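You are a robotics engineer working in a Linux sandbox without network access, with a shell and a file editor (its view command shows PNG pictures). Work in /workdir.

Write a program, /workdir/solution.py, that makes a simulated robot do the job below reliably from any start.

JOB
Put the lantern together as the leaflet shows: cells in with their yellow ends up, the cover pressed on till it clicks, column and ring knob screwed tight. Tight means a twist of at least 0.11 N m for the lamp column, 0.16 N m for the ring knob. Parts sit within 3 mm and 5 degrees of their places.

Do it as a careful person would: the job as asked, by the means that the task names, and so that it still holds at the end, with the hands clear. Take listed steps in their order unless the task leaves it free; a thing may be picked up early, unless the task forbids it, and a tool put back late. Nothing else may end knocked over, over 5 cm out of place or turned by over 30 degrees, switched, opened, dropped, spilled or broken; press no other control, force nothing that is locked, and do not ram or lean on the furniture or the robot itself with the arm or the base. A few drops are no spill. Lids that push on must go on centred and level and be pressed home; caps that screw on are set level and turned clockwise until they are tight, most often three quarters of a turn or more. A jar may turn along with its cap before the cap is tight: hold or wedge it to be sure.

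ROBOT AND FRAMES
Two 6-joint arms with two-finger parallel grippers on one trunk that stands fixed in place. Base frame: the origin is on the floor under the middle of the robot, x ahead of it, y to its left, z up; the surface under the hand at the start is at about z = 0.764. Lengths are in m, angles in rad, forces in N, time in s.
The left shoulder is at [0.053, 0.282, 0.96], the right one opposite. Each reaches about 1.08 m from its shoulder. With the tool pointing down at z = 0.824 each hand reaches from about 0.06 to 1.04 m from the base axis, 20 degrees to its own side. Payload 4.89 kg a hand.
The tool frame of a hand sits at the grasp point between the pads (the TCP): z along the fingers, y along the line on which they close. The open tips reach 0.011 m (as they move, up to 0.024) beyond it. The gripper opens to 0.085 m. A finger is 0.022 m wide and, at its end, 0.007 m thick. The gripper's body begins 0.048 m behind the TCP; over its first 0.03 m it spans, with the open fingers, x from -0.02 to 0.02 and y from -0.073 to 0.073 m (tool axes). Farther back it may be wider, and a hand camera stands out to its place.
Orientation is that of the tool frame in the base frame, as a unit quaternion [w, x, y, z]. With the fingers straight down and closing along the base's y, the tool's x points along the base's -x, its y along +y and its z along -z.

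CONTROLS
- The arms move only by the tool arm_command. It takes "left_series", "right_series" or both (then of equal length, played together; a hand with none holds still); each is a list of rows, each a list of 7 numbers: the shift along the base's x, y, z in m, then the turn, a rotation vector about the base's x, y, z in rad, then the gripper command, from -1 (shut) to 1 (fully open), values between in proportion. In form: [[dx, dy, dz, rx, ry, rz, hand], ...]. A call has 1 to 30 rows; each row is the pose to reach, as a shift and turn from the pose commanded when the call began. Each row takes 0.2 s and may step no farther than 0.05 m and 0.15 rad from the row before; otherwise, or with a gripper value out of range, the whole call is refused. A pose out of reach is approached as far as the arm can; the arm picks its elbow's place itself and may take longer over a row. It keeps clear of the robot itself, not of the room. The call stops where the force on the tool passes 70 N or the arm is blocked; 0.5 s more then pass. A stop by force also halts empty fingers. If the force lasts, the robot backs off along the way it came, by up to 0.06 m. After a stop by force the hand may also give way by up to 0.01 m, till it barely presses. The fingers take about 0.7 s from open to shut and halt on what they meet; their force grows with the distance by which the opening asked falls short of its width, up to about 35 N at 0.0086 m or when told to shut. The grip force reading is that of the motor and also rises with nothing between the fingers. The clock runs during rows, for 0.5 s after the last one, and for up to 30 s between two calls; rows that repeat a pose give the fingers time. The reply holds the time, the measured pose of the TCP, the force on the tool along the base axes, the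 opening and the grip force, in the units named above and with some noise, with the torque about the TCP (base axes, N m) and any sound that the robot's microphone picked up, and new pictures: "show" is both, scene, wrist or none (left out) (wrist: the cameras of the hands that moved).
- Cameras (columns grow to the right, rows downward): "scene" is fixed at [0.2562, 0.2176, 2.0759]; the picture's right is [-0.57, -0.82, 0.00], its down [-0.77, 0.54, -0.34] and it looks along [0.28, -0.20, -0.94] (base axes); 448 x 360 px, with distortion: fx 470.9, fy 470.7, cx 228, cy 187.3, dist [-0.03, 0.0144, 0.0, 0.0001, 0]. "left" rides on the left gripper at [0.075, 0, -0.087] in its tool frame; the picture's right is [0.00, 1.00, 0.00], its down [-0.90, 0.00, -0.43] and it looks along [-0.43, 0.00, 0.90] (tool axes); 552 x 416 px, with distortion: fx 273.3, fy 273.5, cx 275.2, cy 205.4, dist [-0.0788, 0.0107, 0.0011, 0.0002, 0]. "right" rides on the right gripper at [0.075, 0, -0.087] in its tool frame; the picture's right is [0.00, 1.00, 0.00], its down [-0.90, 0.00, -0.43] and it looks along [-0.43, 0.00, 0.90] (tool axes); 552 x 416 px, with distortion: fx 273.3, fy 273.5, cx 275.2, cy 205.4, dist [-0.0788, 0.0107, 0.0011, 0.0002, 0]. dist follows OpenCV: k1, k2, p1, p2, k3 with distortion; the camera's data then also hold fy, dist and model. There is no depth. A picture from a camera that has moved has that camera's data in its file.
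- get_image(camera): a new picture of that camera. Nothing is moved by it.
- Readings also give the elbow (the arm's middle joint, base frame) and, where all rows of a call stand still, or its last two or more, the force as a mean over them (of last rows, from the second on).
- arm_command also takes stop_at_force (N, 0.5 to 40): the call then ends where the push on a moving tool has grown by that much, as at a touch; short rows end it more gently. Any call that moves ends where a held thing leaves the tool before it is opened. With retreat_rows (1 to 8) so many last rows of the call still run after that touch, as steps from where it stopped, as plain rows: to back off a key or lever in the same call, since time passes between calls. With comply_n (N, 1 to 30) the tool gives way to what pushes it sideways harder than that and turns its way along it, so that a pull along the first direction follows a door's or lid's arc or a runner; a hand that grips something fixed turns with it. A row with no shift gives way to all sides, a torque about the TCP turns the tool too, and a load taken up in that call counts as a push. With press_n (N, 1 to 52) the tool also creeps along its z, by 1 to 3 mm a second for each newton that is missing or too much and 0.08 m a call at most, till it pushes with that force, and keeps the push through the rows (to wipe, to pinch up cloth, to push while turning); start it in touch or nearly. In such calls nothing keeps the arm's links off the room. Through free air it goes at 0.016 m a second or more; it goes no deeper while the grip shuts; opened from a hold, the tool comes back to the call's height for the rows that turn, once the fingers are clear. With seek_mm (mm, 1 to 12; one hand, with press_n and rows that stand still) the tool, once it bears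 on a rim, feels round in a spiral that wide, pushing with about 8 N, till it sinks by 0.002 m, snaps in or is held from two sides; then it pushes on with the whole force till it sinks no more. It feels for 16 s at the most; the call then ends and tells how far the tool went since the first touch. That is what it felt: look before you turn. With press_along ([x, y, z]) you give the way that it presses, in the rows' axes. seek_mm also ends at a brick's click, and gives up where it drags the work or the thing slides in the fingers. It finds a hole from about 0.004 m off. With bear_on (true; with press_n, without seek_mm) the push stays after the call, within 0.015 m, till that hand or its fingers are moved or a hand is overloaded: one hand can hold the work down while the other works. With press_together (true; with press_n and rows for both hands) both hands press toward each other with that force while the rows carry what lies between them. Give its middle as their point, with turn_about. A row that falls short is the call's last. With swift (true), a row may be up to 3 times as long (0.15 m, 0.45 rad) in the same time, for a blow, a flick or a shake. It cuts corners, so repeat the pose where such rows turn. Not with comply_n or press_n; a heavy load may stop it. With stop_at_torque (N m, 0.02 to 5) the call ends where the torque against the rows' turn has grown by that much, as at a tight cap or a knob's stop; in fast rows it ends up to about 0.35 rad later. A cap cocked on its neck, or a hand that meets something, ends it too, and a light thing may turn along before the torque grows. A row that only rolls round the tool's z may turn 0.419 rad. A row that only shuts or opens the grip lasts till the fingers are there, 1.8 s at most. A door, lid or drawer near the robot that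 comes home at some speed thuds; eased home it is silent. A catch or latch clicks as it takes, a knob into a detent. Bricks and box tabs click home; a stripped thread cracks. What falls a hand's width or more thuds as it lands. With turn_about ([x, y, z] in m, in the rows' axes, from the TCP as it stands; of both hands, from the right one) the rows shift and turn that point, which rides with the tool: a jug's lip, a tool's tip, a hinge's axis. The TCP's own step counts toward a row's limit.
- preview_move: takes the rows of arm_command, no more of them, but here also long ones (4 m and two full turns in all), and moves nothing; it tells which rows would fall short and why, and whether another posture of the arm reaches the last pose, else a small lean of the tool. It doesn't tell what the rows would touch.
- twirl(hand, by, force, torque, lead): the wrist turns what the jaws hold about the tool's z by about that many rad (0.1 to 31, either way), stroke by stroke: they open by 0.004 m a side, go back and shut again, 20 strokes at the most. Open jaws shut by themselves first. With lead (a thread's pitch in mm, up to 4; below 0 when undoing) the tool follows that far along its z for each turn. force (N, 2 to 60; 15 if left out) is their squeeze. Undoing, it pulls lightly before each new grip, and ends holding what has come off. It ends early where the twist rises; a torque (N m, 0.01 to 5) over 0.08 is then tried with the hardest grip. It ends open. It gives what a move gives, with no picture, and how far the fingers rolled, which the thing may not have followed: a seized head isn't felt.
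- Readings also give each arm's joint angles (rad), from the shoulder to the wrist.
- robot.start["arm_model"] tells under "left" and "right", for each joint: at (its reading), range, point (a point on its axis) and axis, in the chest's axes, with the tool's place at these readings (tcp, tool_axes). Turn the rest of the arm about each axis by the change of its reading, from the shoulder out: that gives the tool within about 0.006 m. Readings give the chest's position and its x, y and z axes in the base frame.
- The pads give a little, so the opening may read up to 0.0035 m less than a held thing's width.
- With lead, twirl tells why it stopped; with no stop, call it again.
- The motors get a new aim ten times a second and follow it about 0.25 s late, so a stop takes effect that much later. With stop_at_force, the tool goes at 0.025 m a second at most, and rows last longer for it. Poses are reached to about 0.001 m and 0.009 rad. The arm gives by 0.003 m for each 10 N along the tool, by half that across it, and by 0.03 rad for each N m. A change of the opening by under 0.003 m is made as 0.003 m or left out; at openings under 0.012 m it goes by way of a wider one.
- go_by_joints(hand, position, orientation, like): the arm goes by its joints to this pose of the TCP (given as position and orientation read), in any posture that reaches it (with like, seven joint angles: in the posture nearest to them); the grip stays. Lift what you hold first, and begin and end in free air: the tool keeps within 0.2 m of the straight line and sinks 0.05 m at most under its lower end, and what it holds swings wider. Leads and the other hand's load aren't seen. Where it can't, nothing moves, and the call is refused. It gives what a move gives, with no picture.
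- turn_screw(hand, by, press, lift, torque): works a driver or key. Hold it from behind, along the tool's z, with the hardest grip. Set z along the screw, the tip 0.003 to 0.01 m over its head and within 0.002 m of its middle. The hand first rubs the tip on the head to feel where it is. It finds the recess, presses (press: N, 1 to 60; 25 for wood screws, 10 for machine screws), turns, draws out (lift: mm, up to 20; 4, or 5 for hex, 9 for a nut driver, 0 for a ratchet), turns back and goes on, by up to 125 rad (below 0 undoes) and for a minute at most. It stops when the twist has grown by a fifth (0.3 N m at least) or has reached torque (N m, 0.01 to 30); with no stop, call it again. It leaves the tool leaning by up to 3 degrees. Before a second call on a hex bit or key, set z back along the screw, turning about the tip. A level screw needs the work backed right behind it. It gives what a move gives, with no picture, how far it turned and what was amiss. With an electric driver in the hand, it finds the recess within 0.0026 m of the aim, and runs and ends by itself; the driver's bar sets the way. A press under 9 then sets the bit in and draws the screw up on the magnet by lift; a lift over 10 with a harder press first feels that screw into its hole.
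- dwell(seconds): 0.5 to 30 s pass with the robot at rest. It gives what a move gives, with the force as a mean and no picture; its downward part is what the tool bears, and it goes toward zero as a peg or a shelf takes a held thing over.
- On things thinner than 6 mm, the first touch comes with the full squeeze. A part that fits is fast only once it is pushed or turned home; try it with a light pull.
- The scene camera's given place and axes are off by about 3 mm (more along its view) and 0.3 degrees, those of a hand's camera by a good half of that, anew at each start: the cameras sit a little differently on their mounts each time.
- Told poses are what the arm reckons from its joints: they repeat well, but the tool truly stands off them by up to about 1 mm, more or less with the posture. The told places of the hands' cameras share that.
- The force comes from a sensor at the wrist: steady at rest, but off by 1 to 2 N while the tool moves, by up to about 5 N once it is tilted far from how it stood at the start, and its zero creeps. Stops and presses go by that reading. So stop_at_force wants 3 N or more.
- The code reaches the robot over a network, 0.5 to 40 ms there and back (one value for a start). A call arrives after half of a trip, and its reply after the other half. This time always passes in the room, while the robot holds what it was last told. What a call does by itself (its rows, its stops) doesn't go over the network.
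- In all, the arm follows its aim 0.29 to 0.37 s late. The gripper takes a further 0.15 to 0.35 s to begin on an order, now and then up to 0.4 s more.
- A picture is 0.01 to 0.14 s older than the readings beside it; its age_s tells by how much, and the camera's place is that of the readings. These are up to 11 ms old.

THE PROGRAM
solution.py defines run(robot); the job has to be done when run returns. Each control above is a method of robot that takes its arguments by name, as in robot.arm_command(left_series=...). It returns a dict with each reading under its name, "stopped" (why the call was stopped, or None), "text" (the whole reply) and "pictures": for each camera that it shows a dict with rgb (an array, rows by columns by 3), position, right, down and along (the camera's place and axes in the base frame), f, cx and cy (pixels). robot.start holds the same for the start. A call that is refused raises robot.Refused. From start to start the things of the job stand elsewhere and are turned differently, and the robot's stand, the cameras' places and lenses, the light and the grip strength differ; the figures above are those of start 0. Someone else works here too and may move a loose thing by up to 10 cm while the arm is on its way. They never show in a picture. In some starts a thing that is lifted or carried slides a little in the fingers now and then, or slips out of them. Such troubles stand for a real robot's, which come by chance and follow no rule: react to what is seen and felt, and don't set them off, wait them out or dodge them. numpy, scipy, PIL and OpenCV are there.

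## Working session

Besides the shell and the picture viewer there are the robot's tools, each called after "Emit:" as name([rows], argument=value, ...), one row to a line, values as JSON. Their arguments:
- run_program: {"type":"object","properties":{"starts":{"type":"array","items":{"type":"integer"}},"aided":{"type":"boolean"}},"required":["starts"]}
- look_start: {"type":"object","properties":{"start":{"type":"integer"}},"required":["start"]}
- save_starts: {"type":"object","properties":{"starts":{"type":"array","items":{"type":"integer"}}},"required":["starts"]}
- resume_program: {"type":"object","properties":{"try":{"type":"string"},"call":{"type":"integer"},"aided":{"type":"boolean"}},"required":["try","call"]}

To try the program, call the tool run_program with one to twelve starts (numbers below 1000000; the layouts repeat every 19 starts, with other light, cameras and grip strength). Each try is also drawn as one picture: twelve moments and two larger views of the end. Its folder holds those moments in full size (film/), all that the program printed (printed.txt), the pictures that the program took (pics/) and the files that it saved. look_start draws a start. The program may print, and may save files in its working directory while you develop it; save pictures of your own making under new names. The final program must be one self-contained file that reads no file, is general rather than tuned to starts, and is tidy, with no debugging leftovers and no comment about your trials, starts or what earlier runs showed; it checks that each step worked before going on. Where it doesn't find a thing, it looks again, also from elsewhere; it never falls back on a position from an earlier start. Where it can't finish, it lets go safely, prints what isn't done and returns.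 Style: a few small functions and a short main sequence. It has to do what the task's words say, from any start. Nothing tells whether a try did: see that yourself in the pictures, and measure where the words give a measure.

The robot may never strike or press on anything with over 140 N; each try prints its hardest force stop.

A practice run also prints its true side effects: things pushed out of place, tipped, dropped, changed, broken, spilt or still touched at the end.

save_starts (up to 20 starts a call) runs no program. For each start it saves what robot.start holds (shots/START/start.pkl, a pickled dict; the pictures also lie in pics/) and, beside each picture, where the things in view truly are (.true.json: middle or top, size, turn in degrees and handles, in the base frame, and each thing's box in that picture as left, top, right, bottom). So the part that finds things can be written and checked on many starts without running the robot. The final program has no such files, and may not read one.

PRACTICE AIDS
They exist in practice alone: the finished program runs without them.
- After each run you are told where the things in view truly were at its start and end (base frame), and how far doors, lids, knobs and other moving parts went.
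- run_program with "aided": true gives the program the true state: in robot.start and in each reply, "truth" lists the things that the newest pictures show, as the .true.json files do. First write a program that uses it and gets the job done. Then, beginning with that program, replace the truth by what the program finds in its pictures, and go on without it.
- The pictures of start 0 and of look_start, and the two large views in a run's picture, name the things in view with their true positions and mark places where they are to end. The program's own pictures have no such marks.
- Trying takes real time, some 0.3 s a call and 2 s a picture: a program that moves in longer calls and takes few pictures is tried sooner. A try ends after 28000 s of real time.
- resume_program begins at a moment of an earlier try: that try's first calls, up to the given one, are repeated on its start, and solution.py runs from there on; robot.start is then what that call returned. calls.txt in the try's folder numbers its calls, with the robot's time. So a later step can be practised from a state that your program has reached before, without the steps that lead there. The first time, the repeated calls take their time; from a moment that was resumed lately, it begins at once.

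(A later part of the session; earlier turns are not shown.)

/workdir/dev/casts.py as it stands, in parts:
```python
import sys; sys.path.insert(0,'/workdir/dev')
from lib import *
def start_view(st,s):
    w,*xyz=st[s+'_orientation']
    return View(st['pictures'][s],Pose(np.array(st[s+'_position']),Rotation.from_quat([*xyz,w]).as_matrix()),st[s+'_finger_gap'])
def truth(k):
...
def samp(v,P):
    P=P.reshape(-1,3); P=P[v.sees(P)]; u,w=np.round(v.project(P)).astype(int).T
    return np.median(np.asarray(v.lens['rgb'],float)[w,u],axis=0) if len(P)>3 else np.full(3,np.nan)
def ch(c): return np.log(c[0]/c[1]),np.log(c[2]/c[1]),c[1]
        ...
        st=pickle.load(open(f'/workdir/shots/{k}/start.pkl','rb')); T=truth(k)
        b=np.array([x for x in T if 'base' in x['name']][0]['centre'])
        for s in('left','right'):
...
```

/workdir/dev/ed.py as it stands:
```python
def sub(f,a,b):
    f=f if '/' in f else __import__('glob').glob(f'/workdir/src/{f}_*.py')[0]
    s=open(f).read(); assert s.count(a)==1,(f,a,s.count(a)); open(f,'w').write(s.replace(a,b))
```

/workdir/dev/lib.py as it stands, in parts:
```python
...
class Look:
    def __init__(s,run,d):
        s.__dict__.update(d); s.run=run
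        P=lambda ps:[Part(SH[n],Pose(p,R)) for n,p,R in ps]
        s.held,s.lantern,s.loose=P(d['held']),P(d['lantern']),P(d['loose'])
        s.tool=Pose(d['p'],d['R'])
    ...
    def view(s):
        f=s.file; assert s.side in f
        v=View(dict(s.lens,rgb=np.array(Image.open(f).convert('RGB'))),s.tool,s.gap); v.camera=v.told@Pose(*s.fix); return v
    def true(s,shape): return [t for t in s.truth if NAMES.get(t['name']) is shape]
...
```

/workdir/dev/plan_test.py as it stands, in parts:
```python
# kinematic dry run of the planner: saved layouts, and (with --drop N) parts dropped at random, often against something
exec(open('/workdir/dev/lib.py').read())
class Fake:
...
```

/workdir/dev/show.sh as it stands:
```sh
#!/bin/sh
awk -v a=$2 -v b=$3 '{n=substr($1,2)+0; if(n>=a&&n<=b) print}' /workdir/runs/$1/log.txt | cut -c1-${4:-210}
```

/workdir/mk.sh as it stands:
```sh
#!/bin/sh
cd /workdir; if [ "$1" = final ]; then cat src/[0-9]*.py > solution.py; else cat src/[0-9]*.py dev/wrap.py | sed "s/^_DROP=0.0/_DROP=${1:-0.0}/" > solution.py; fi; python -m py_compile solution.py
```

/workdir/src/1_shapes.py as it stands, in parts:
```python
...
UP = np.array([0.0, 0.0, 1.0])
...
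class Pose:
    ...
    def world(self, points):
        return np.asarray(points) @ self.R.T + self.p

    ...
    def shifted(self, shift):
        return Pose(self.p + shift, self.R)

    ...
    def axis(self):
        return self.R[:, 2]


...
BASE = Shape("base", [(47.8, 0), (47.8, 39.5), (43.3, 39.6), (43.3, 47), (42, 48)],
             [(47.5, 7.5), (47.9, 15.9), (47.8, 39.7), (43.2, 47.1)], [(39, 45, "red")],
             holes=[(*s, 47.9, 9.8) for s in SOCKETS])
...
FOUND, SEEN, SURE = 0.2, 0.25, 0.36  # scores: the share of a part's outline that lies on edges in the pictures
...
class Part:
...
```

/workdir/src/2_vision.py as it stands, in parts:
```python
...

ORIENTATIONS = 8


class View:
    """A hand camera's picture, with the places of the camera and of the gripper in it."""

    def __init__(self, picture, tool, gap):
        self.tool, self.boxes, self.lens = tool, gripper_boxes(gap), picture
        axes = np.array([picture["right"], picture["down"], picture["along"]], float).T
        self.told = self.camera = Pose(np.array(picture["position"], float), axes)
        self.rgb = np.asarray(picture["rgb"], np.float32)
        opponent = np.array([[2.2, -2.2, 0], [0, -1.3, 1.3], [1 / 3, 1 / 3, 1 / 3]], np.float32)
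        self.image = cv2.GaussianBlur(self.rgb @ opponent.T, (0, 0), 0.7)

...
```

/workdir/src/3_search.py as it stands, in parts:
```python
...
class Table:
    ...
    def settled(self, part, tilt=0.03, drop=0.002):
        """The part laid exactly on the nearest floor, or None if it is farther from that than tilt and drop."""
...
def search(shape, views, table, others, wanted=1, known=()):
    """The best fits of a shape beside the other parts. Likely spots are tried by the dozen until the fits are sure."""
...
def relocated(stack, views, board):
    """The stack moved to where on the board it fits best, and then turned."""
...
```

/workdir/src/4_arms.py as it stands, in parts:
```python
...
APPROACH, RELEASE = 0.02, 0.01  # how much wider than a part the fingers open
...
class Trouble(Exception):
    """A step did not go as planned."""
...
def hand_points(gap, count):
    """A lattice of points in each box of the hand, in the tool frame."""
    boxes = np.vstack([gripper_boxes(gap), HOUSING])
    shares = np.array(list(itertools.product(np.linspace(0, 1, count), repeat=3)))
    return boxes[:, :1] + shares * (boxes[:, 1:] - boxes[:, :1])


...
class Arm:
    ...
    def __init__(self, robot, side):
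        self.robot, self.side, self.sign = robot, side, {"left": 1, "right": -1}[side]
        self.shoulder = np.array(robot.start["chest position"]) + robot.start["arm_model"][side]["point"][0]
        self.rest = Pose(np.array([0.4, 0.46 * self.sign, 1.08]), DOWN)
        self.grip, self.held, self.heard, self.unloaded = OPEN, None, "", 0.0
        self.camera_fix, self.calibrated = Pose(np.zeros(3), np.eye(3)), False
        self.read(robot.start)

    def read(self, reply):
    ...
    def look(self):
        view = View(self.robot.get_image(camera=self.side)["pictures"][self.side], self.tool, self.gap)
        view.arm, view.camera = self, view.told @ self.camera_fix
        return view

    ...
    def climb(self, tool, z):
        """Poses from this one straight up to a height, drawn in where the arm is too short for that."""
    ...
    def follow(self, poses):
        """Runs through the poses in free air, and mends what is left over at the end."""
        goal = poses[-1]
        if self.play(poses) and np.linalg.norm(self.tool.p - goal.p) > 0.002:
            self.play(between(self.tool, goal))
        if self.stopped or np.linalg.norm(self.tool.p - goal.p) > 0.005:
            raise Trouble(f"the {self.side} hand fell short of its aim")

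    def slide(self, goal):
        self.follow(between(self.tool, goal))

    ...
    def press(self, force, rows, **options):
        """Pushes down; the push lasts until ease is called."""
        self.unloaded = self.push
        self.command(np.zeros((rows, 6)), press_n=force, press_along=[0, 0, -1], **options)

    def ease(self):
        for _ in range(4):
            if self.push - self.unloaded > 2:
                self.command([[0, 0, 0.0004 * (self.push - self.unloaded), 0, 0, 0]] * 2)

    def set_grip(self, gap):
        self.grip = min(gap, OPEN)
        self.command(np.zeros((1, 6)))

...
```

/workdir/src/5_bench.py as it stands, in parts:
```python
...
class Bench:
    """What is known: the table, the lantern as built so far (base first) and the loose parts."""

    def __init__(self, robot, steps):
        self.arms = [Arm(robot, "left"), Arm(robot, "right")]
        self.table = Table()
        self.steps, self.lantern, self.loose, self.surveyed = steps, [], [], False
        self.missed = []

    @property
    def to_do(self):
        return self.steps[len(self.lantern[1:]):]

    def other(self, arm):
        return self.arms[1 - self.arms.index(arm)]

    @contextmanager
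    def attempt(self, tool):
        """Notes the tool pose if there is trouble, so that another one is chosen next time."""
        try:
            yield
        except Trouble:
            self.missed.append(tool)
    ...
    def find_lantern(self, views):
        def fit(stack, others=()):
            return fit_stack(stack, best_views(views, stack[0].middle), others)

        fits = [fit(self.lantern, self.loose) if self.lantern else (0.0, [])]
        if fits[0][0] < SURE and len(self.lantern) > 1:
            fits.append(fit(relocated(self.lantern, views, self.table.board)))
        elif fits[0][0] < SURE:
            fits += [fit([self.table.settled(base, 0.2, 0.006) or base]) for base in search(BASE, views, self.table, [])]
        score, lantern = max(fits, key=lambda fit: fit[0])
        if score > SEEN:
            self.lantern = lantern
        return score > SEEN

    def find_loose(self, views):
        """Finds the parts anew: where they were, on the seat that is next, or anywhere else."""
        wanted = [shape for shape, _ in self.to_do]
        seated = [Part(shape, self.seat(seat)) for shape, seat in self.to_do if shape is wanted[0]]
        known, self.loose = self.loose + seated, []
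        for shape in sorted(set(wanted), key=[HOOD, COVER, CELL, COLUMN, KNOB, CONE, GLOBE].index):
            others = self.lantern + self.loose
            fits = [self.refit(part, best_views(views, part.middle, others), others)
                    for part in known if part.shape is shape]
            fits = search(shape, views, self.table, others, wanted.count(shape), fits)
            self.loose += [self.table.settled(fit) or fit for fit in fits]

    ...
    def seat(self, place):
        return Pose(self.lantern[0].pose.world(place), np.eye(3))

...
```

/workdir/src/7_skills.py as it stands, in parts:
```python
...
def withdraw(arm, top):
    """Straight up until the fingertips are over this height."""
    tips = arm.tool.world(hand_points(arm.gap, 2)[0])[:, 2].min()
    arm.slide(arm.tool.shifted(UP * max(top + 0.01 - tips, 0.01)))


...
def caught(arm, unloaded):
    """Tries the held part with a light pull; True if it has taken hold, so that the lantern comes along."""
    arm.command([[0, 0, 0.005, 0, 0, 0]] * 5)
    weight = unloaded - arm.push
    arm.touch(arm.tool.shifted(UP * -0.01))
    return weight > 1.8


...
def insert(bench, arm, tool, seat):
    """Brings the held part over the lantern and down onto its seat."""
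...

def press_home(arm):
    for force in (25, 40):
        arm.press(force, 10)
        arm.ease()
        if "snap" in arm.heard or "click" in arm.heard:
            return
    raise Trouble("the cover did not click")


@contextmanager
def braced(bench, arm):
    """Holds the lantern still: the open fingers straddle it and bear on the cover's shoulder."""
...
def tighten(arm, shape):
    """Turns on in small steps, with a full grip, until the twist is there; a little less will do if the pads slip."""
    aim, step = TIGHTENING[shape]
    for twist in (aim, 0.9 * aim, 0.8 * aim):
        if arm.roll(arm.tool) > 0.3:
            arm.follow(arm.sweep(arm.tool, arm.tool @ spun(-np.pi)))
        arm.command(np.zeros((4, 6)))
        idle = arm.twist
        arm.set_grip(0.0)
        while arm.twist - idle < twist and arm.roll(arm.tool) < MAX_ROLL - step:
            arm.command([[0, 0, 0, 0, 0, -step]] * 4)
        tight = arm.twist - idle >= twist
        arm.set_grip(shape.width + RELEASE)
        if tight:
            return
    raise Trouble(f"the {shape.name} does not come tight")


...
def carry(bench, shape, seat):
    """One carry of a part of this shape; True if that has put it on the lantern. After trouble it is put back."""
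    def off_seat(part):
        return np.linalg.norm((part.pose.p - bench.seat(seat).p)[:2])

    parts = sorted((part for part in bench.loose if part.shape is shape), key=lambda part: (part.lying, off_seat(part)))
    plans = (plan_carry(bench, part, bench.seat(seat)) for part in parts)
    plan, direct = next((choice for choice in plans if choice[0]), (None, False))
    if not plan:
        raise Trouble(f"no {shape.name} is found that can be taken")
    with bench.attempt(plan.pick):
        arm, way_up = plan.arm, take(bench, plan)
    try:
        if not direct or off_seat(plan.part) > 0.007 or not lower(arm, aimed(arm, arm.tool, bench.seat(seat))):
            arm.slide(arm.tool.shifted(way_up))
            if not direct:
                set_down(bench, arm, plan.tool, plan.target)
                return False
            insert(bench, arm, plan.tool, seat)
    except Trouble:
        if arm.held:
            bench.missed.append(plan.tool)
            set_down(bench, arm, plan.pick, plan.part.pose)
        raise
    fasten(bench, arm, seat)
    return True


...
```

```bash
cd /workdir && sed -i "s/b=np.array(\[x for x in T if 'base' in x\['name'\]\]\[0\]\['centre'\])/b=np.array([x for x in truth(k%19) if 'base' in x['name']][0]['centre'])/" dev/casts.py && python dev/casts.py
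```

```text
cloth r [-0.15  0.04  0.09  0.13  0.21] b [-0.08 -0.05 -0.02  0.03  0.11] g [121.  145.7 171.  200.3 239. ]
   -cloth r [0. 0. 0. 0. 0.] b [0. 0. 0. 0. 0.] g ratio [1. 1. 1. 1. 1.]
wood r [0.04 0.25 0.3  0.35 0.45] b [-0.51 -0.45 -0.4  -0.34 -0.23] g [ 68.  74.  89. 105. 117.]
   -cloth r [0.16 0.19 0.21 0.24 0.26] b [-0.44 -0.41 -0.39 -0.35 -0.34] g ratio [0.43 0.46 0.52 0.59 0.62]
red r [0.91 1.15 1.32 1.42 1.54] b [-0.3  -0.24 -0.17 -0.09  0.01] g [24.   31.02 39.   52.97 64.5 ]
   -cloth r [0.97 1.1  1.22 1.31 1.44] b [-0.27 -0.2  -0.15 -0.1  -0.06] g ratio [0.16 0.2  0.23 0.28 0.35]
finger r [-0.25  0.    0.07  0.14  0.22] b [-0.22 -0.16 -0.09  0.    0.14] g [ 12.    18.    24.    31.15 125.  ]
   -cloth r [-0.14 -0.06 -0.02  0.02  0.04] b [-0.16 -0.12 -0.07 -0.03  0.03] g ratio [0.1  0.12 0.14 0.17 0.86]
top r [-0.11  0.05  0.1   0.27  0.32] b [-0.4  -0.29 -0.03  0.01  0.08] g [ 89.   109.   155.   187.15 238.  ]
   -cloth r [-0.01 -0.01  0.01  0.16  0.2 ] b [-0.36 -0.26 -0.01  0.01  0.01] g ratio [0.58 0.65 0.95 1.02 1.07]
noise [0.79 1.   1.83 2.87 3.6 ] sat [0.   0.   0.01 0.07 0.28]
blue 55l(-0.15,0.11,229) 113l(-0.03,0.07,149) 133l(-0.02,0.07,188) 138r(-0.02,0.01,201) 3r(0.01,0.04,165) 189l(0.02,0.05,189) 183l(0.02,0.04,188)
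warm 121l(0.21,-0.08,163) 190r(0.17,-0.06,163) 196l(0.16,-0.07,158) 155l(0.14,-0.08,161) 151l(0.14,-0.07,146) 131l(0.15,-0.05,153) 186r(0.12,-0.08,173)
dark 109r(0.09,-0.04,121) 168r(0.09,0.00,133) 185r(0.06,0.04,138) 192r(0.11,-0.03,139) 168l(0.05,0.02,140) 162r(0.11,-0.04,142) 159r(0.08,0.01,143)
bright 161l(0.06,-0.01,239) 55l(-0.15,0.11,229) 195r(0.06,0.00,222) 6l(0.08,0.01,218) 137r(0.10,-0.04,209) 112r(0.06,-0.02,208) 6r(0.08,0.01,207)
noisy 168l(0.05,0.02,140) 163l(0.05,0.01,163) 126l(0.07,-0.01,152) 113l(-0.03,0.07,149) 129l(0.11,-0.03,187) 105l(0.11,-0.01,174) 106l(0.09,0.00,160)
green 55l(-0.15,0.11,229) 138r(-0.02,0.01,201) 157r(0.06,-0.05,194) 127r(0.07,-0.05,156) 173r(0.08,-0.06,158) 169r(0.03,0.01,193) 179r(0.07,-0.04,172)
magenta 121l(0.21,-0.08,163) 133r(0.07,0.05,157) 170l(0.14,-0.02,173) 193l(0.15,-0.04,176) 190r(0.17,-0.06,163) 55r(0.09,0.02,167) 0l(0.12,-0.02,161)
```

```bash
cd /workdir && dev/show.sh 027_start43 60 242 230 | grep -v "refit \(hood\|column\|knob\|cone\|globe\)"; echo; grep -B5 -A22 "SHORT" runs/027_start47/log.txt | grep -v "^left_[pof]\|^right_[pof]\|^chest\|gripper_force" | cut -c1-330 | head -18
```

```text
[63 115s]   refit cell 0.64 moved [0.2, -0.1, 0.0] err [0.1, -0.6, 0.0] tilt 0.1/0
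[65 116s]   refit cell 0.67 moved [-0.1, 0.1, 0.0] err [0.0, -0.6, 0.0] tilt 0.0/0
[66 118s]     arm_command l {'stop_at_force': 6} p [520.3, 19.6, 842.5] F [-0.1, -0.6, -0.2] gap 0.0376  []
[69 122s]   beside [-82.0, -48.0, -48.0]
[72 124s]   gauge 0.63 [0.6, -0.1, 70.7] ax [-0.005, -0.004, -1.0] err [-0.1, -0.5, -0.3] tilt 0.5/0
[72 124s]   lantern 0.65 last 0.02 [633.1, 69.8, 772.5] err [0.1, -0.2, 0.5] tilt 0.0/0
[72 124s]   goal [621.6, 91.0, 849.2]
[74 129s]     arm_command l {'stop_at_force': 5} p [621.6, 90.4, 849.2] F [0.9, -0.3, 0.3] gap 0.0185 STOP []
[77 131s]   lantern 0.57 last 0.33 [633.1, 69.6, 772.6] err [0.1, -0.4, 0.6] tilt 0.0/0
[77 131s] plan cell ('left', 0.78, 'direct', 'hand', [0.0, 0.0, 70.6], [18.0, 20.0])
[82 136s]   refit cell 0.67 moved [1.2, -0.4, -0.0] err [0.3, -0.4, -0.0] tilt 0.0/0
[84 138s]   refit cell 0.68 moved [0.2, 0.0, -0.0] err [0.5, -0.4, -0.0] tilt 0.0/0
[85 139s]     arm_command l {'stop_at_force': 6} p [720.0, 368.1, 842.7] F [-0.1, 0.0, -0.3] gap 0.0376  []
[88 143s]     arm_command l {} p [688.7, 295.0, 871.1] F [0.4, 0.1, -0.4] gap 0.0 STOP ['stopped in row 5 (left hand): the held thing left the tool; the commanded pose is now the measured one']
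[88 143s] PRINT Trouble with the cell: the cell slipped out of the fingers.
[108 167s]   lantern 0.61 last 0.59 [633.3, 70.0, 772.6] err [0.3, 0.0, 0.6] tilt 0.0/0
[108 167s]   refit cover 0.44 moved [-0.4, 0.2, 0.4] err [-0.6, -0.2, 0.9] tilt 0.0/0
[108 167s]   refit cell 0.29 moved [-12.4, -10.5, 0.2] err [-11.9, -51.4, 0.8] tilt 0.7/0
[108 167s] survey hood 0.63 cover 0.44 cell 0.53 column 0.67 knob 0.56~ cone 0.42 globe 0.54 
[108 167s] plan cell ('left', 0.77, 'direct', 'hand', [0.0, 0.0, 70.6], [18.0, 20.0])
[113 182s]   refit cell 0.66 moved [0.4, 0.0, 0.1] err [0.3, 0.5, 0.1] tilt 0.0/0
[115 184s]   refit cell 0.65 moved [0.1, -0.0, 0.0] err [0.4, 0.5, 0.1] tilt 0.0/0
[116 186s]     arm_command l {'stop_at_force': 6} p [711.7, 348.5, 842.5] F [0.2, 0.3, 0.0] gap 0.0381  []
[119 191s]   beside [-0.0, 94.0, -48.0]
[123 194s]   gauge 0.61 [-0.2, 0.4, 70.3] ax [0.0, -0.008, -1.0] err [0.2, -0.4, -0.0] tilt 0.2/0
[123 194s]   lantern 0.60 last 0.37 [632.8, 69.4, 772.6] err [-0.2, -0.6, 0.6] tilt 0.0/0
[123 194s]   goal [620.5, 48.6, 848.9]
[125 199s]     arm_command l {'stop_at_force': 5} p [620.5, 48.7, 848.8] F [0.4, 0.3, 1.0] gap 0.0185 STOP []
[128 201s]   lantern 0.65 last 0.50 [632.4, 69.4, 772.6] err [-0.6, -0.6, 0.6] tilt 0.0/0
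[128 201s] plan cover ('left', 0.37, 'direct', 'hand', [0.0, 0.0, 60.4], [49.0, 20.0])
[133 208s]   refit cover 0.53 moved [0.8, -0.2, 0.1] err [0.1, -0.4, 0.6] tilt 0.0/0
[135 209s]   refit cover 0.57 moved [-0.5, -0.1, 0.0] err [-0.4, -0.5, 0.6] tilt 0.1/0
[136 211s]     arm_command l {'stop_at_force': 6} p [738.7, 214.2, 832.1] F [-0.2, 0.4, -0.5] gap 0.0689  []
[139 215s]   beside [67.0, 114.0, -48.0]
[143 218s]   gauge 0.47 [-0.6, -0.3, 59.9] ax [0.004, -0.0, -1.0] err [-0.6, -0.6, 0.7] tilt 0.3/0
[143 218s]   lantern 0.50 last 0.47 [632.1, 69.3, 772.6] err [-0.9, -0.7, 0.6] tilt 0.0/0
[147 222s]   gauge 0.45 [-0.3, -0.7, 59.9] ax [0.006, -0.0, -1.0] err [0.0, -0.7, 1.1] tilt 0.3/0
[147 222s]   lantern 0.58 last 0.00 [632.3, 69.6, 772.6] err [-0.7, -0.4, 0.6] tilt 0.0/0
[147 222s]   goal [632.6, 70.3, 872.5]
[149 225s]     arm_command l {'stop_at_force': 5} p [632.7, 68.8, 886.7] F [-0.5, 0.7, 2.8] gap 0.0293 STOP ['stopped in row 3 (left hand): the held thing left the tool; the commanded pose is now the measured one']
[149 225s] PRINT Trouble with the cover: the cover slipped out of the fingers.
[168 249s]   lantern 0.26 last 0.15 [632.7, 70.5, 772.6] err [-0.3, 0.5, 0.6] tilt 0.0/0
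[168 249s]   lantern 0.23 last 0.17 [633.1, 70.4, 772.0] err [0.1, 0.4, 0.0] tilt 0.0/0
[168 249s]   refit cover 0.46 moved [-0.8, -9.2, 0.6] err [0.9, -0.7, -1.3] tilt 7.4/8
[186 289s]   lantern 0.53 last 0.00 [631.4, 70.2, 772.6] err [-1.6, 0.2, 0.6] tilt 0.0/0
[186 289s]   refit cover 0.45 moved [-0.7, 0.2, 0.7] err [0.2, -0.5, -0.6] tilt 7.7/8
[186 289s]   refit cover 0.44 moved [-0.1, -8.7, 1.1] err [0.3, -0.4, -0.8] tilt 7.3/8
[186 289s] survey hood 0.67 cover 0.45 column 0.67 knob 0.61~ cone 0.44 globe 0.56 
[186 289s] plan cover ('left', 0.35, 'direct', 'hand', [0.0, 0.0, 60.4], [49.0, 20.0])
[190 304s]   refit cover 0.55 moved [-0.2, -0.2, 0.5] err [-0.0, -0.7, -0.1] tilt 8.2/8
[192 305s]   refit cover 0.58 moved [-0.3, -0.2, 0.7] err [-0.3, -0.9, 0.6] tilt 8.1/8
[193 307s]     arm_command l {'stop_at_force': 6} p [629.5, 57.0, 875.6] F [0.6, 0.2, -0.4] gap 0.0693  []
[195 310s]     arm_command l {'stop_at_force': 5} p [629.7, 57.1, 875.8] F [0.6, 0.2, 0.4] gap 0.0488 STOP []
[196 313s]     arm_command l {'press_n': 25, 'press_along': [0, 0, -1]} p [629.9, 56.7, 875.7] F [-2.5, 2.5, 24.8] gap 0.0488  []
[199 318s]     arm_command l {'press_n': 40, 'press_along': [0, 0, -1]} p [630.2, 56.6, 873.4] F [-5.7, 5.2, 39.9] gap 0.0488  []
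[201 320s] PRINT Trouble with the cover: the cover did not click.
[202 321s]     arm_command l {'stop_at_force': 5} p [629.8, 57.1, 873.6] F [1.1, 0.2, 1.3] gap 0.0488 STOP []
[222 347s]   lantern 0.24 last 0.14 [632.4, 69.8, 772.6] err [-0.6, -0.2, 0.6] tilt 0.0/0
[222 347s]   lantern 0.23 last 0.13 [631.9, 69.4, 772.0] err [-1.1, -0.6, 0.0] tilt 0.0/0
[240 382s]   lantern 0.18 last 0.15 [630.8, 69.4, 772.6] err [-2.2, -0.6, 0.6] tilt 0.0/0
[240 382s]   lantern 0.17 last 0.18 [497.2, -193.6, 772.0] err [-135.8, -263.6, 0.0] tilt 0.0/0
[240 382s] PRINT Trouble with the cover: the board with the base is not to be seen.

[140 216s]     arm_command r {'stop_at_force': 5} p [782.6, 70.1, 947.7] F [0.8, 0.1, 0.7] gap 0.0235 STOP []
[144 225s]     arm_command l {'stop_at_force': 4} p [771.7, 72.7, 867.1] F [0.4, 2.8, 0.5] gap 0.0641 STOP []
[145 226s]     arm_command l {'press_n': 15, 'press_along': [0, 0, -1], 'bear_on': True} p [771.5, 72.6, 866.7] F [-2.7, 3.6, 15.6] gap 0.0644  []
[148 271s]     twirl r {'hand': 'right', 'by': 12, 'force': 15, 'torque': 0.2, 'lead': 1.25} p [783.6, 70.8, 946.2] F [-0.5, -0.3, -0.3] gap 0.0351  ['fingers rolled: 12.008', 'strokes: 5']
[149 319s]     twirl r {'hand': 'right', 'by': 12, 'force': 15, 'torque': 0.2, 'lead': 1.25} p [783.0, 69.9, 945.3] F [0.2, -0.3, -0.2] gap 0.0351 STOP ['fingers rolled: 6.877', 'strokes: 5', 'stopped: the twist at the wrist rose to the torque asked for'] -0.01 0.2 0.26
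[160 332s]   SHORT goal [783.2, 69.8, 1019.4] [-0.01, -0.02, -1.0] roll 0.30 slack -0.014 at [780.7, 67.8, 1009.4] [0.0, -0.01, -1.0] clock: 332.2
left_joint angles: [0.297, 0.78, 0.0, 1.991, 3.869, 1.604, 0.017]
left_elbow: [0.3439, 0.326, 1.2622]
right_joint angles: [0.443, 1.148, 0.0, 0.117, 1.26, 1.583, 0.3]
right_elbow: [0.4071, -0.247, 1.134]
right hand out of reach, approached as far as the arm can: row 1 (row 1: joint 3 at its end (1 is at the shoulder); short by 0.011 m and 0.017 rad)
right joints allow a turn about the tool's z of: [2.618, -3.316]
[160 332s] PRINT Trouble with the column: the right hand fell short of its aim.
[180 362s]   lantern 0.39 last 0.36 [784.2, 68.6, 772.3] err [0.2, -1.4, 0.3] tilt 0.0/0
```

View /workdir/runs/027_start43/film.png

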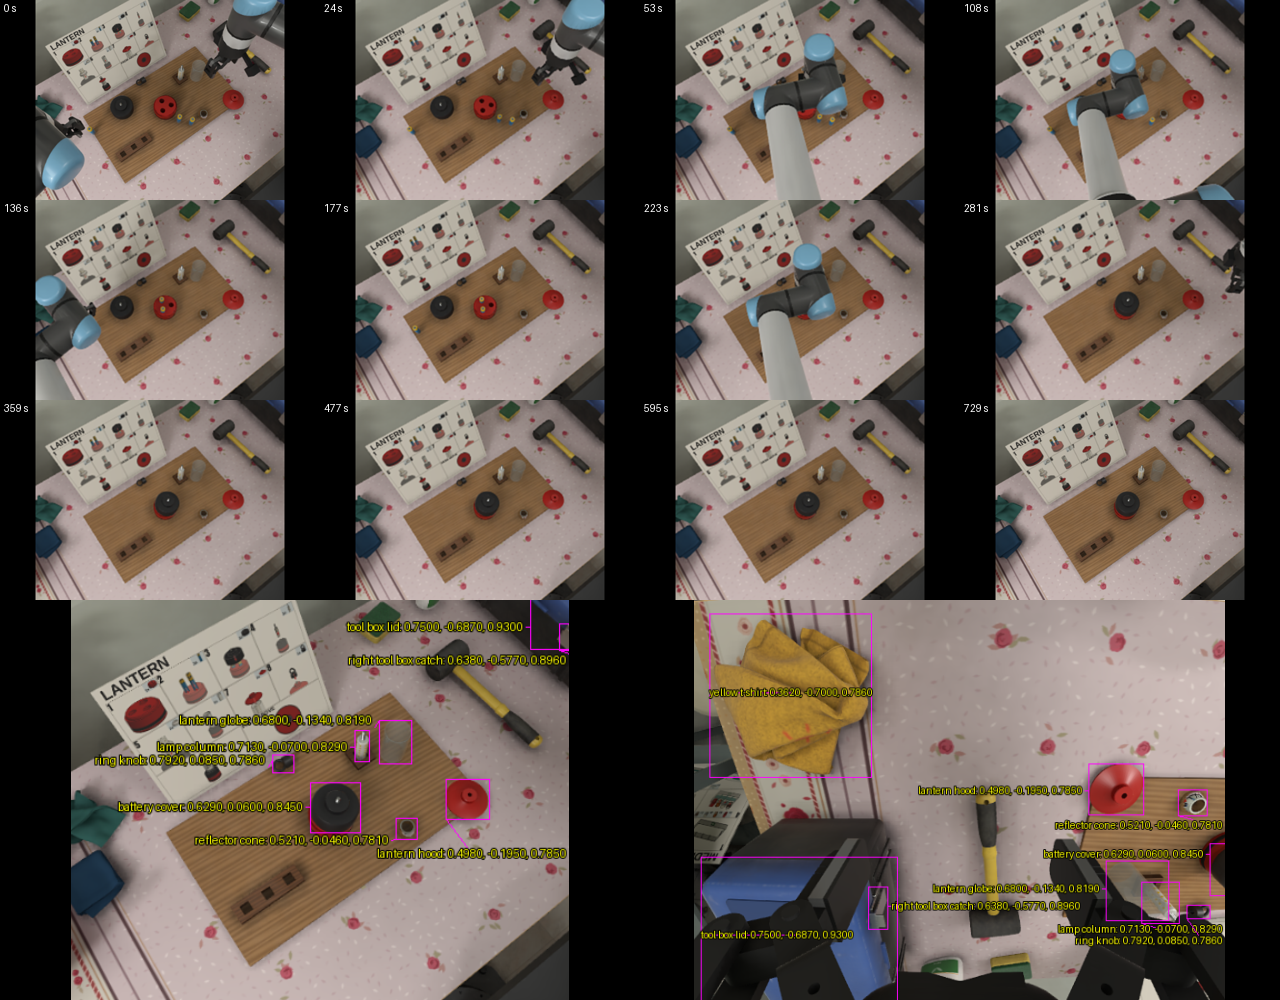

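```bash
cd /workdir && cat > tmp/e2.py <<'EOF'
import sys; sys.path.insert(0,'/workdir/dev')
from ed import sub
sub('2','''ORIENTATIONS = 8
''','''ORIENTATIONS = 8
TABLECLOTH = np.array([196, 180, 177])


def colour_gains(rgb):
    """Gains that take out a camera's cast and exposure; what is bright in a wide view is mostly tablecloth."""
    pixels = cv2.blur(np.asarray(rgb, np.float32), (5, 5)).reshape(-1, 3)
    pixels = pixels[pixels.max(axis=1) < 248]
    level = pixels.sum(axis=1)
    return TABLECLOTH / np.median(pixels[level > np.percentile(level, 70)], axis=0)
''')
sub('2','''    def __init__(self, picture, tool, gap):''','''    def __init__(self, picture, gains, tool, gap):''')
sub('2','''        self.rgb = np.asarray(picture["rgb"], np.float32)
''','''        self.rgb = np.asarray(picture["rgb"] * gains, np.float32)
''')
sub('4','''        self.read(robot.start)
''','''        self.gains = colour_gains(robot.start["pictures"][side]["rgb"])
        self.read(robot.start)
''')
sub('4','''["pictures"][self.side], self.tool, self.gap)''','''["pictures"][self.side], self.gains, self.tool, self.gap)''')
sub('5','''        fits = [fit(self.lantern, self.loose) if self.lantern else (0.0, [])]
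        if fits[0][0] < SURE and len(self.lantern) > 1:
            fits.append(fit(relocated(self.lantern, views, self.table.board)))
        elif fits[0][0] < SURE:
            fits += [fit([self.table.settled(base, 0.2, 0.006) or base]) for base in search(BASE, views, self.table, [])]
        score, lantern = max(fits, key=lambda fit: fit[0])
''','''        fits = [fit(self.lantern, self.loose + hiding) for hiding in ([], self.seated[:1])] if self.lantern else []
        if all(score < SURE for score, _ in fits):
            if len(self.lantern) > 1:
                fits.append(fit(relocated(self.lantern, views, self.table.board)))
            else:
                bases = search(BASE, views, self.table, [])
                fits += [fit([self.table.settled(base, 0.2, 0.006) or base]) for base in bases]
        score, lantern = max(fits, key=lambda fit: fit[0], default=(0.0, []))
''')
sub('5','''        seated = [Part(shape, self.seat(seat)) for shape, seat in self.to_do if shape is wanted[0]]
        known, self.loose = self.loose + seated, []
''','''        known, self.loose = self.loose + self.seated, []
''')
sub('5','''    def other(self, arm):''','''    @property
    def seated(self):
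        """The next part as it would be on its seat; each of them if there are several of that kind."""
        return [Part(shape, self.seat(seat)) for shape, seat in self.to_do if shape is self.to_do[0][0]]

    def other(self, arm):''')
sub('7','''    """Straight up until the fingertips are over this height."""
    tips = arm.tool.world(hand_points(arm.gap, 2)[0])[:, 2].min()
    arm.slide(arm.tool.shifted(UP * max(top + 0.01 - tips, 0.01)))
''','''    """Up until the fingertips are over this height."""
    tips = arm.tool.world(hand_points(arm.gap, 2)[0])[:, 2].min()
    arm.follow(arm.climb(arm.tool, arm.tool.p[2] + max(top + 0.015 - tips, 0.01)))
''')
sub('7','''        arm.set_grip(shape.width + RELEASE)
        if tight:''','''        arm.set_grip(shape.width + 2 * APPROACH)
        if tight:''')
sub('7','''def press_home(arm):
    for force in (25, 40):
        arm.press(force, 10)
        arm.ease()
        if "snap" in arm.heard or "click" in arm.heard:
            return
    raise Trouble("the cover did not click")
''','''def press_home(arm):
    """Presses the cover on until it clicks. If nothing is heard, a pull tells whether it had clicked already."""
    unloaded = arm.push
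    for force in (25, 40):
        arm.press(force, 10)
        arm.ease()
        if "snap" in arm.heard or "click" in arm.heard:
            return
    if not caught(arm, unloaded):
        raise Trouble("the cover did not click")
''')
sub('7','''        return np.linalg.norm((part.pose.p - bench.seat(seat).p)[:2])
''','''        return np.hypot(*(part.pose.p - bench.seat(seat).p)[:2]) + shape.radius * np.hypot(*part.pose.axis[:2])
''')
sub('7','''off_seat(plan.part) > 0.007''','''off_seat(plan.part) > 0.005''')
sub('/workdir/dev/lib.py','''        v=View(dict(s.lens,rgb=np.array(Image.open(f).convert('RGB'))),s.tool,s.gap)''','''        g=colour_gains(np.array(Image.open(f'/workdir/runs/{s.run}/pics/000_{s.side}.png').convert('RGB')))
        v=View(dict(s.lens,rgb=np.array(Image.open(f).convert('RGB'))),g,s.tool,s.gap)''')
sub('/workdir/dev/casts.py','''View(st['pictures'][s],Pose''','''View(st['pictures'][s],colour_gains(st['pictures'][s]['rgb']),Pose''')
sub('/workdir/dev/casts.py','''np.median(np.asarray(v.lens['rgb'],float)[w,u]''','''np.median(v.rgb[w,u]''')
EOF
python tmp/e2.py && ls runs/027_start55/pics | head -4 && python dev/casts.py
```

```text
000_left.json
000_left.png
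000_right.json
000_right.png
cloth r [0.06 0.08 0.09 0.11 0.11] b [-0.02 -0.02 -0.01  0.    0.01] g [150.79 160.62 172.92 198.36 235.5 ]
   -cloth r [0. 0. 0. 0. 0.] b [0. 0. 0. 0. 0.] g ratio [1. 1. 1. 1. 1.]
wood r [0.25 0.28 0.3  0.33 0.35] b [-0.45 -0.42 -0.4  -0.36 -0.34] g [ 74.23  78.92  90.09 105.77 117.75]
   -cloth r [0.16 0.19 0.21 0.24 0.26] b [-0.44 -0.41 -0.39 -0.35 -0.34] g ratio [0.43 0.46 0.52 0.59 0.62]
red r [1.06 1.19 1.32 1.41 1.53] b [-0.28 -0.21 -0.16 -0.11 -0.06] g [26.5  33.93 38.7  55.28 72.84]
   -cloth r [0.97 1.1  1.22 1.31 1.44] b [-0.27 -0.2  -0.15 -0.1  -0.06] g ratio [0.16 0.2  0.23 0.28 0.35]
finger r [-0.25  0.    0.07  0.14  0.22] b [-0.22 -0.16 -0.09  0.    0.14] g [ 12.    18.    24.    31.15 125.  ]
   -cloth r [-0.32 -0.1  -0.02  0.04  0.14] b [-0.21 -0.16 -0.08  0.    0.14] g ratio [0.07 0.11 0.14 0.18 0.78]
top r [-0.11  0.05  0.1   0.27  0.32] b [-0.4  -0.29 -0.03  0.01  0.08] g [ 89.   109.   155.   187.15 238.  ]
   -cloth r [-0.18 -0.05  0.01  0.17  0.23] b [-0.39 -0.27 -0.02  0.03  0.09] g ratio [0.51 0.62 0.92 1.1  1.22]
noise [0.79 1.   1.83 2.87 3.6 ] sat [0.   0.   0.01 0.07 0.28]
blue 161l(0.06,-0.00,198) 55l(0.07,-0.00,211) 195r(0.07,-0.00,233) 157r(0.07,-0.01,236) 186r(0.08,-0.01,202) 171l(0.09,0.00,172) 198r(0.08,-0.01,196)
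warm 120r(0.11,-0.01,161) 142r(0.10,-0.02,159) 172r(0.10,-0.02,162) 151l(0.11,-0.01,155) 7r(0.10,-0.02,158) 193r(0.11,-0.00,162) 180r(0.10,-0.01,163)
dark 168l(0.09,-0.01,151) 151l(0.11,-0.01,155) 104r(0.10,-0.01,157) 140r(0.10,-0.01,158) 7r(0.10,-0.02,158) 142r(0.10,-0.02,159) 136r(0.10,-0.01,159)
bright 157r(0.07,-0.01,236) 195r(0.07,-0.00,233) 55l(0.07,-0.00,211) 176r(0.10,0.00,207) 100r(0.08,-0.01,204) 186r(0.08,-0.01,202) 4r(0.09,-0.01,201)
noisy 168l(0.09,-0.01,151) 129l(0.09,-0.00,186) 16l(0.09,-0.01,177) 163l(0.09,-0.00,178) 126l(0.09,-0.01,166) 105l(0.10,-0.00,175) 136l(0.09,-0.01,167)
green 161l(0.06,-0.00,198) 149r(0.08,-0.02,189) 173r(0.08,-0.02,179) 108r(0.08,-0.02,190) 157r(0.07,-0.01,236) 55l(0.07,-0.00,211) 175l(0.08,-0.01,178)
magenta 150r(0.11,0.01,175) 126r(0.11,0.01,177) 168r(0.11,0.01,166) 170r(0.11,0.01,161) 193r(0.11,-0.00,162) 117r(0.11,0.01,180) 138l(0.10,0.01,173)
```

```bash
cd /workdir && ./mk.sh && OMP_NUM_THREADS=1 python dev/plan_test.py 1 9 14 | cut -c1-300
```

```text
1  celL:0.8{10,3,3d} celL:0.7{3,3,1d} celL:0.8{3,3,0d} covL:0.4{3,3,1d} colR:0.5{6,3,0d} conR:2.3{3,3,13d} gloR:1.1/0.25{6,3,20d} hooL:0.4{3,3,4d} kno~R:2.1 knoL:0.7{12,7,45d} 3s
9  celL:0.7{10,3,14d} celL:0.8{3,3,4d} celL:0.7{5,3,7d} covL:0.4{3,3,19d} colR:1.6{5,3,30d} conR:2.3{3,3,8d} gloR:1.1/0.25{6,3,1d} hooL:0.6{3,3,27d} kno~R:1.5 kno~R:1.5 knoL:0.6{15,7,55d} 5s
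14  celL:0.7{3,3,5d} celL:0.8{3,3,11d} cel~L:1.2 celL:0.8{3,3,1d} covL:0.4{3,3,3d} colR:1.5{5,3,30d} conR:2.2{3,3,11d} gloL:0.7{4,3,20d} hooR:0.9/0.25{4,3,8d} kno~R:1.5 kno~R:1.5 knoL:0.6{15,7,55d} 4s
```

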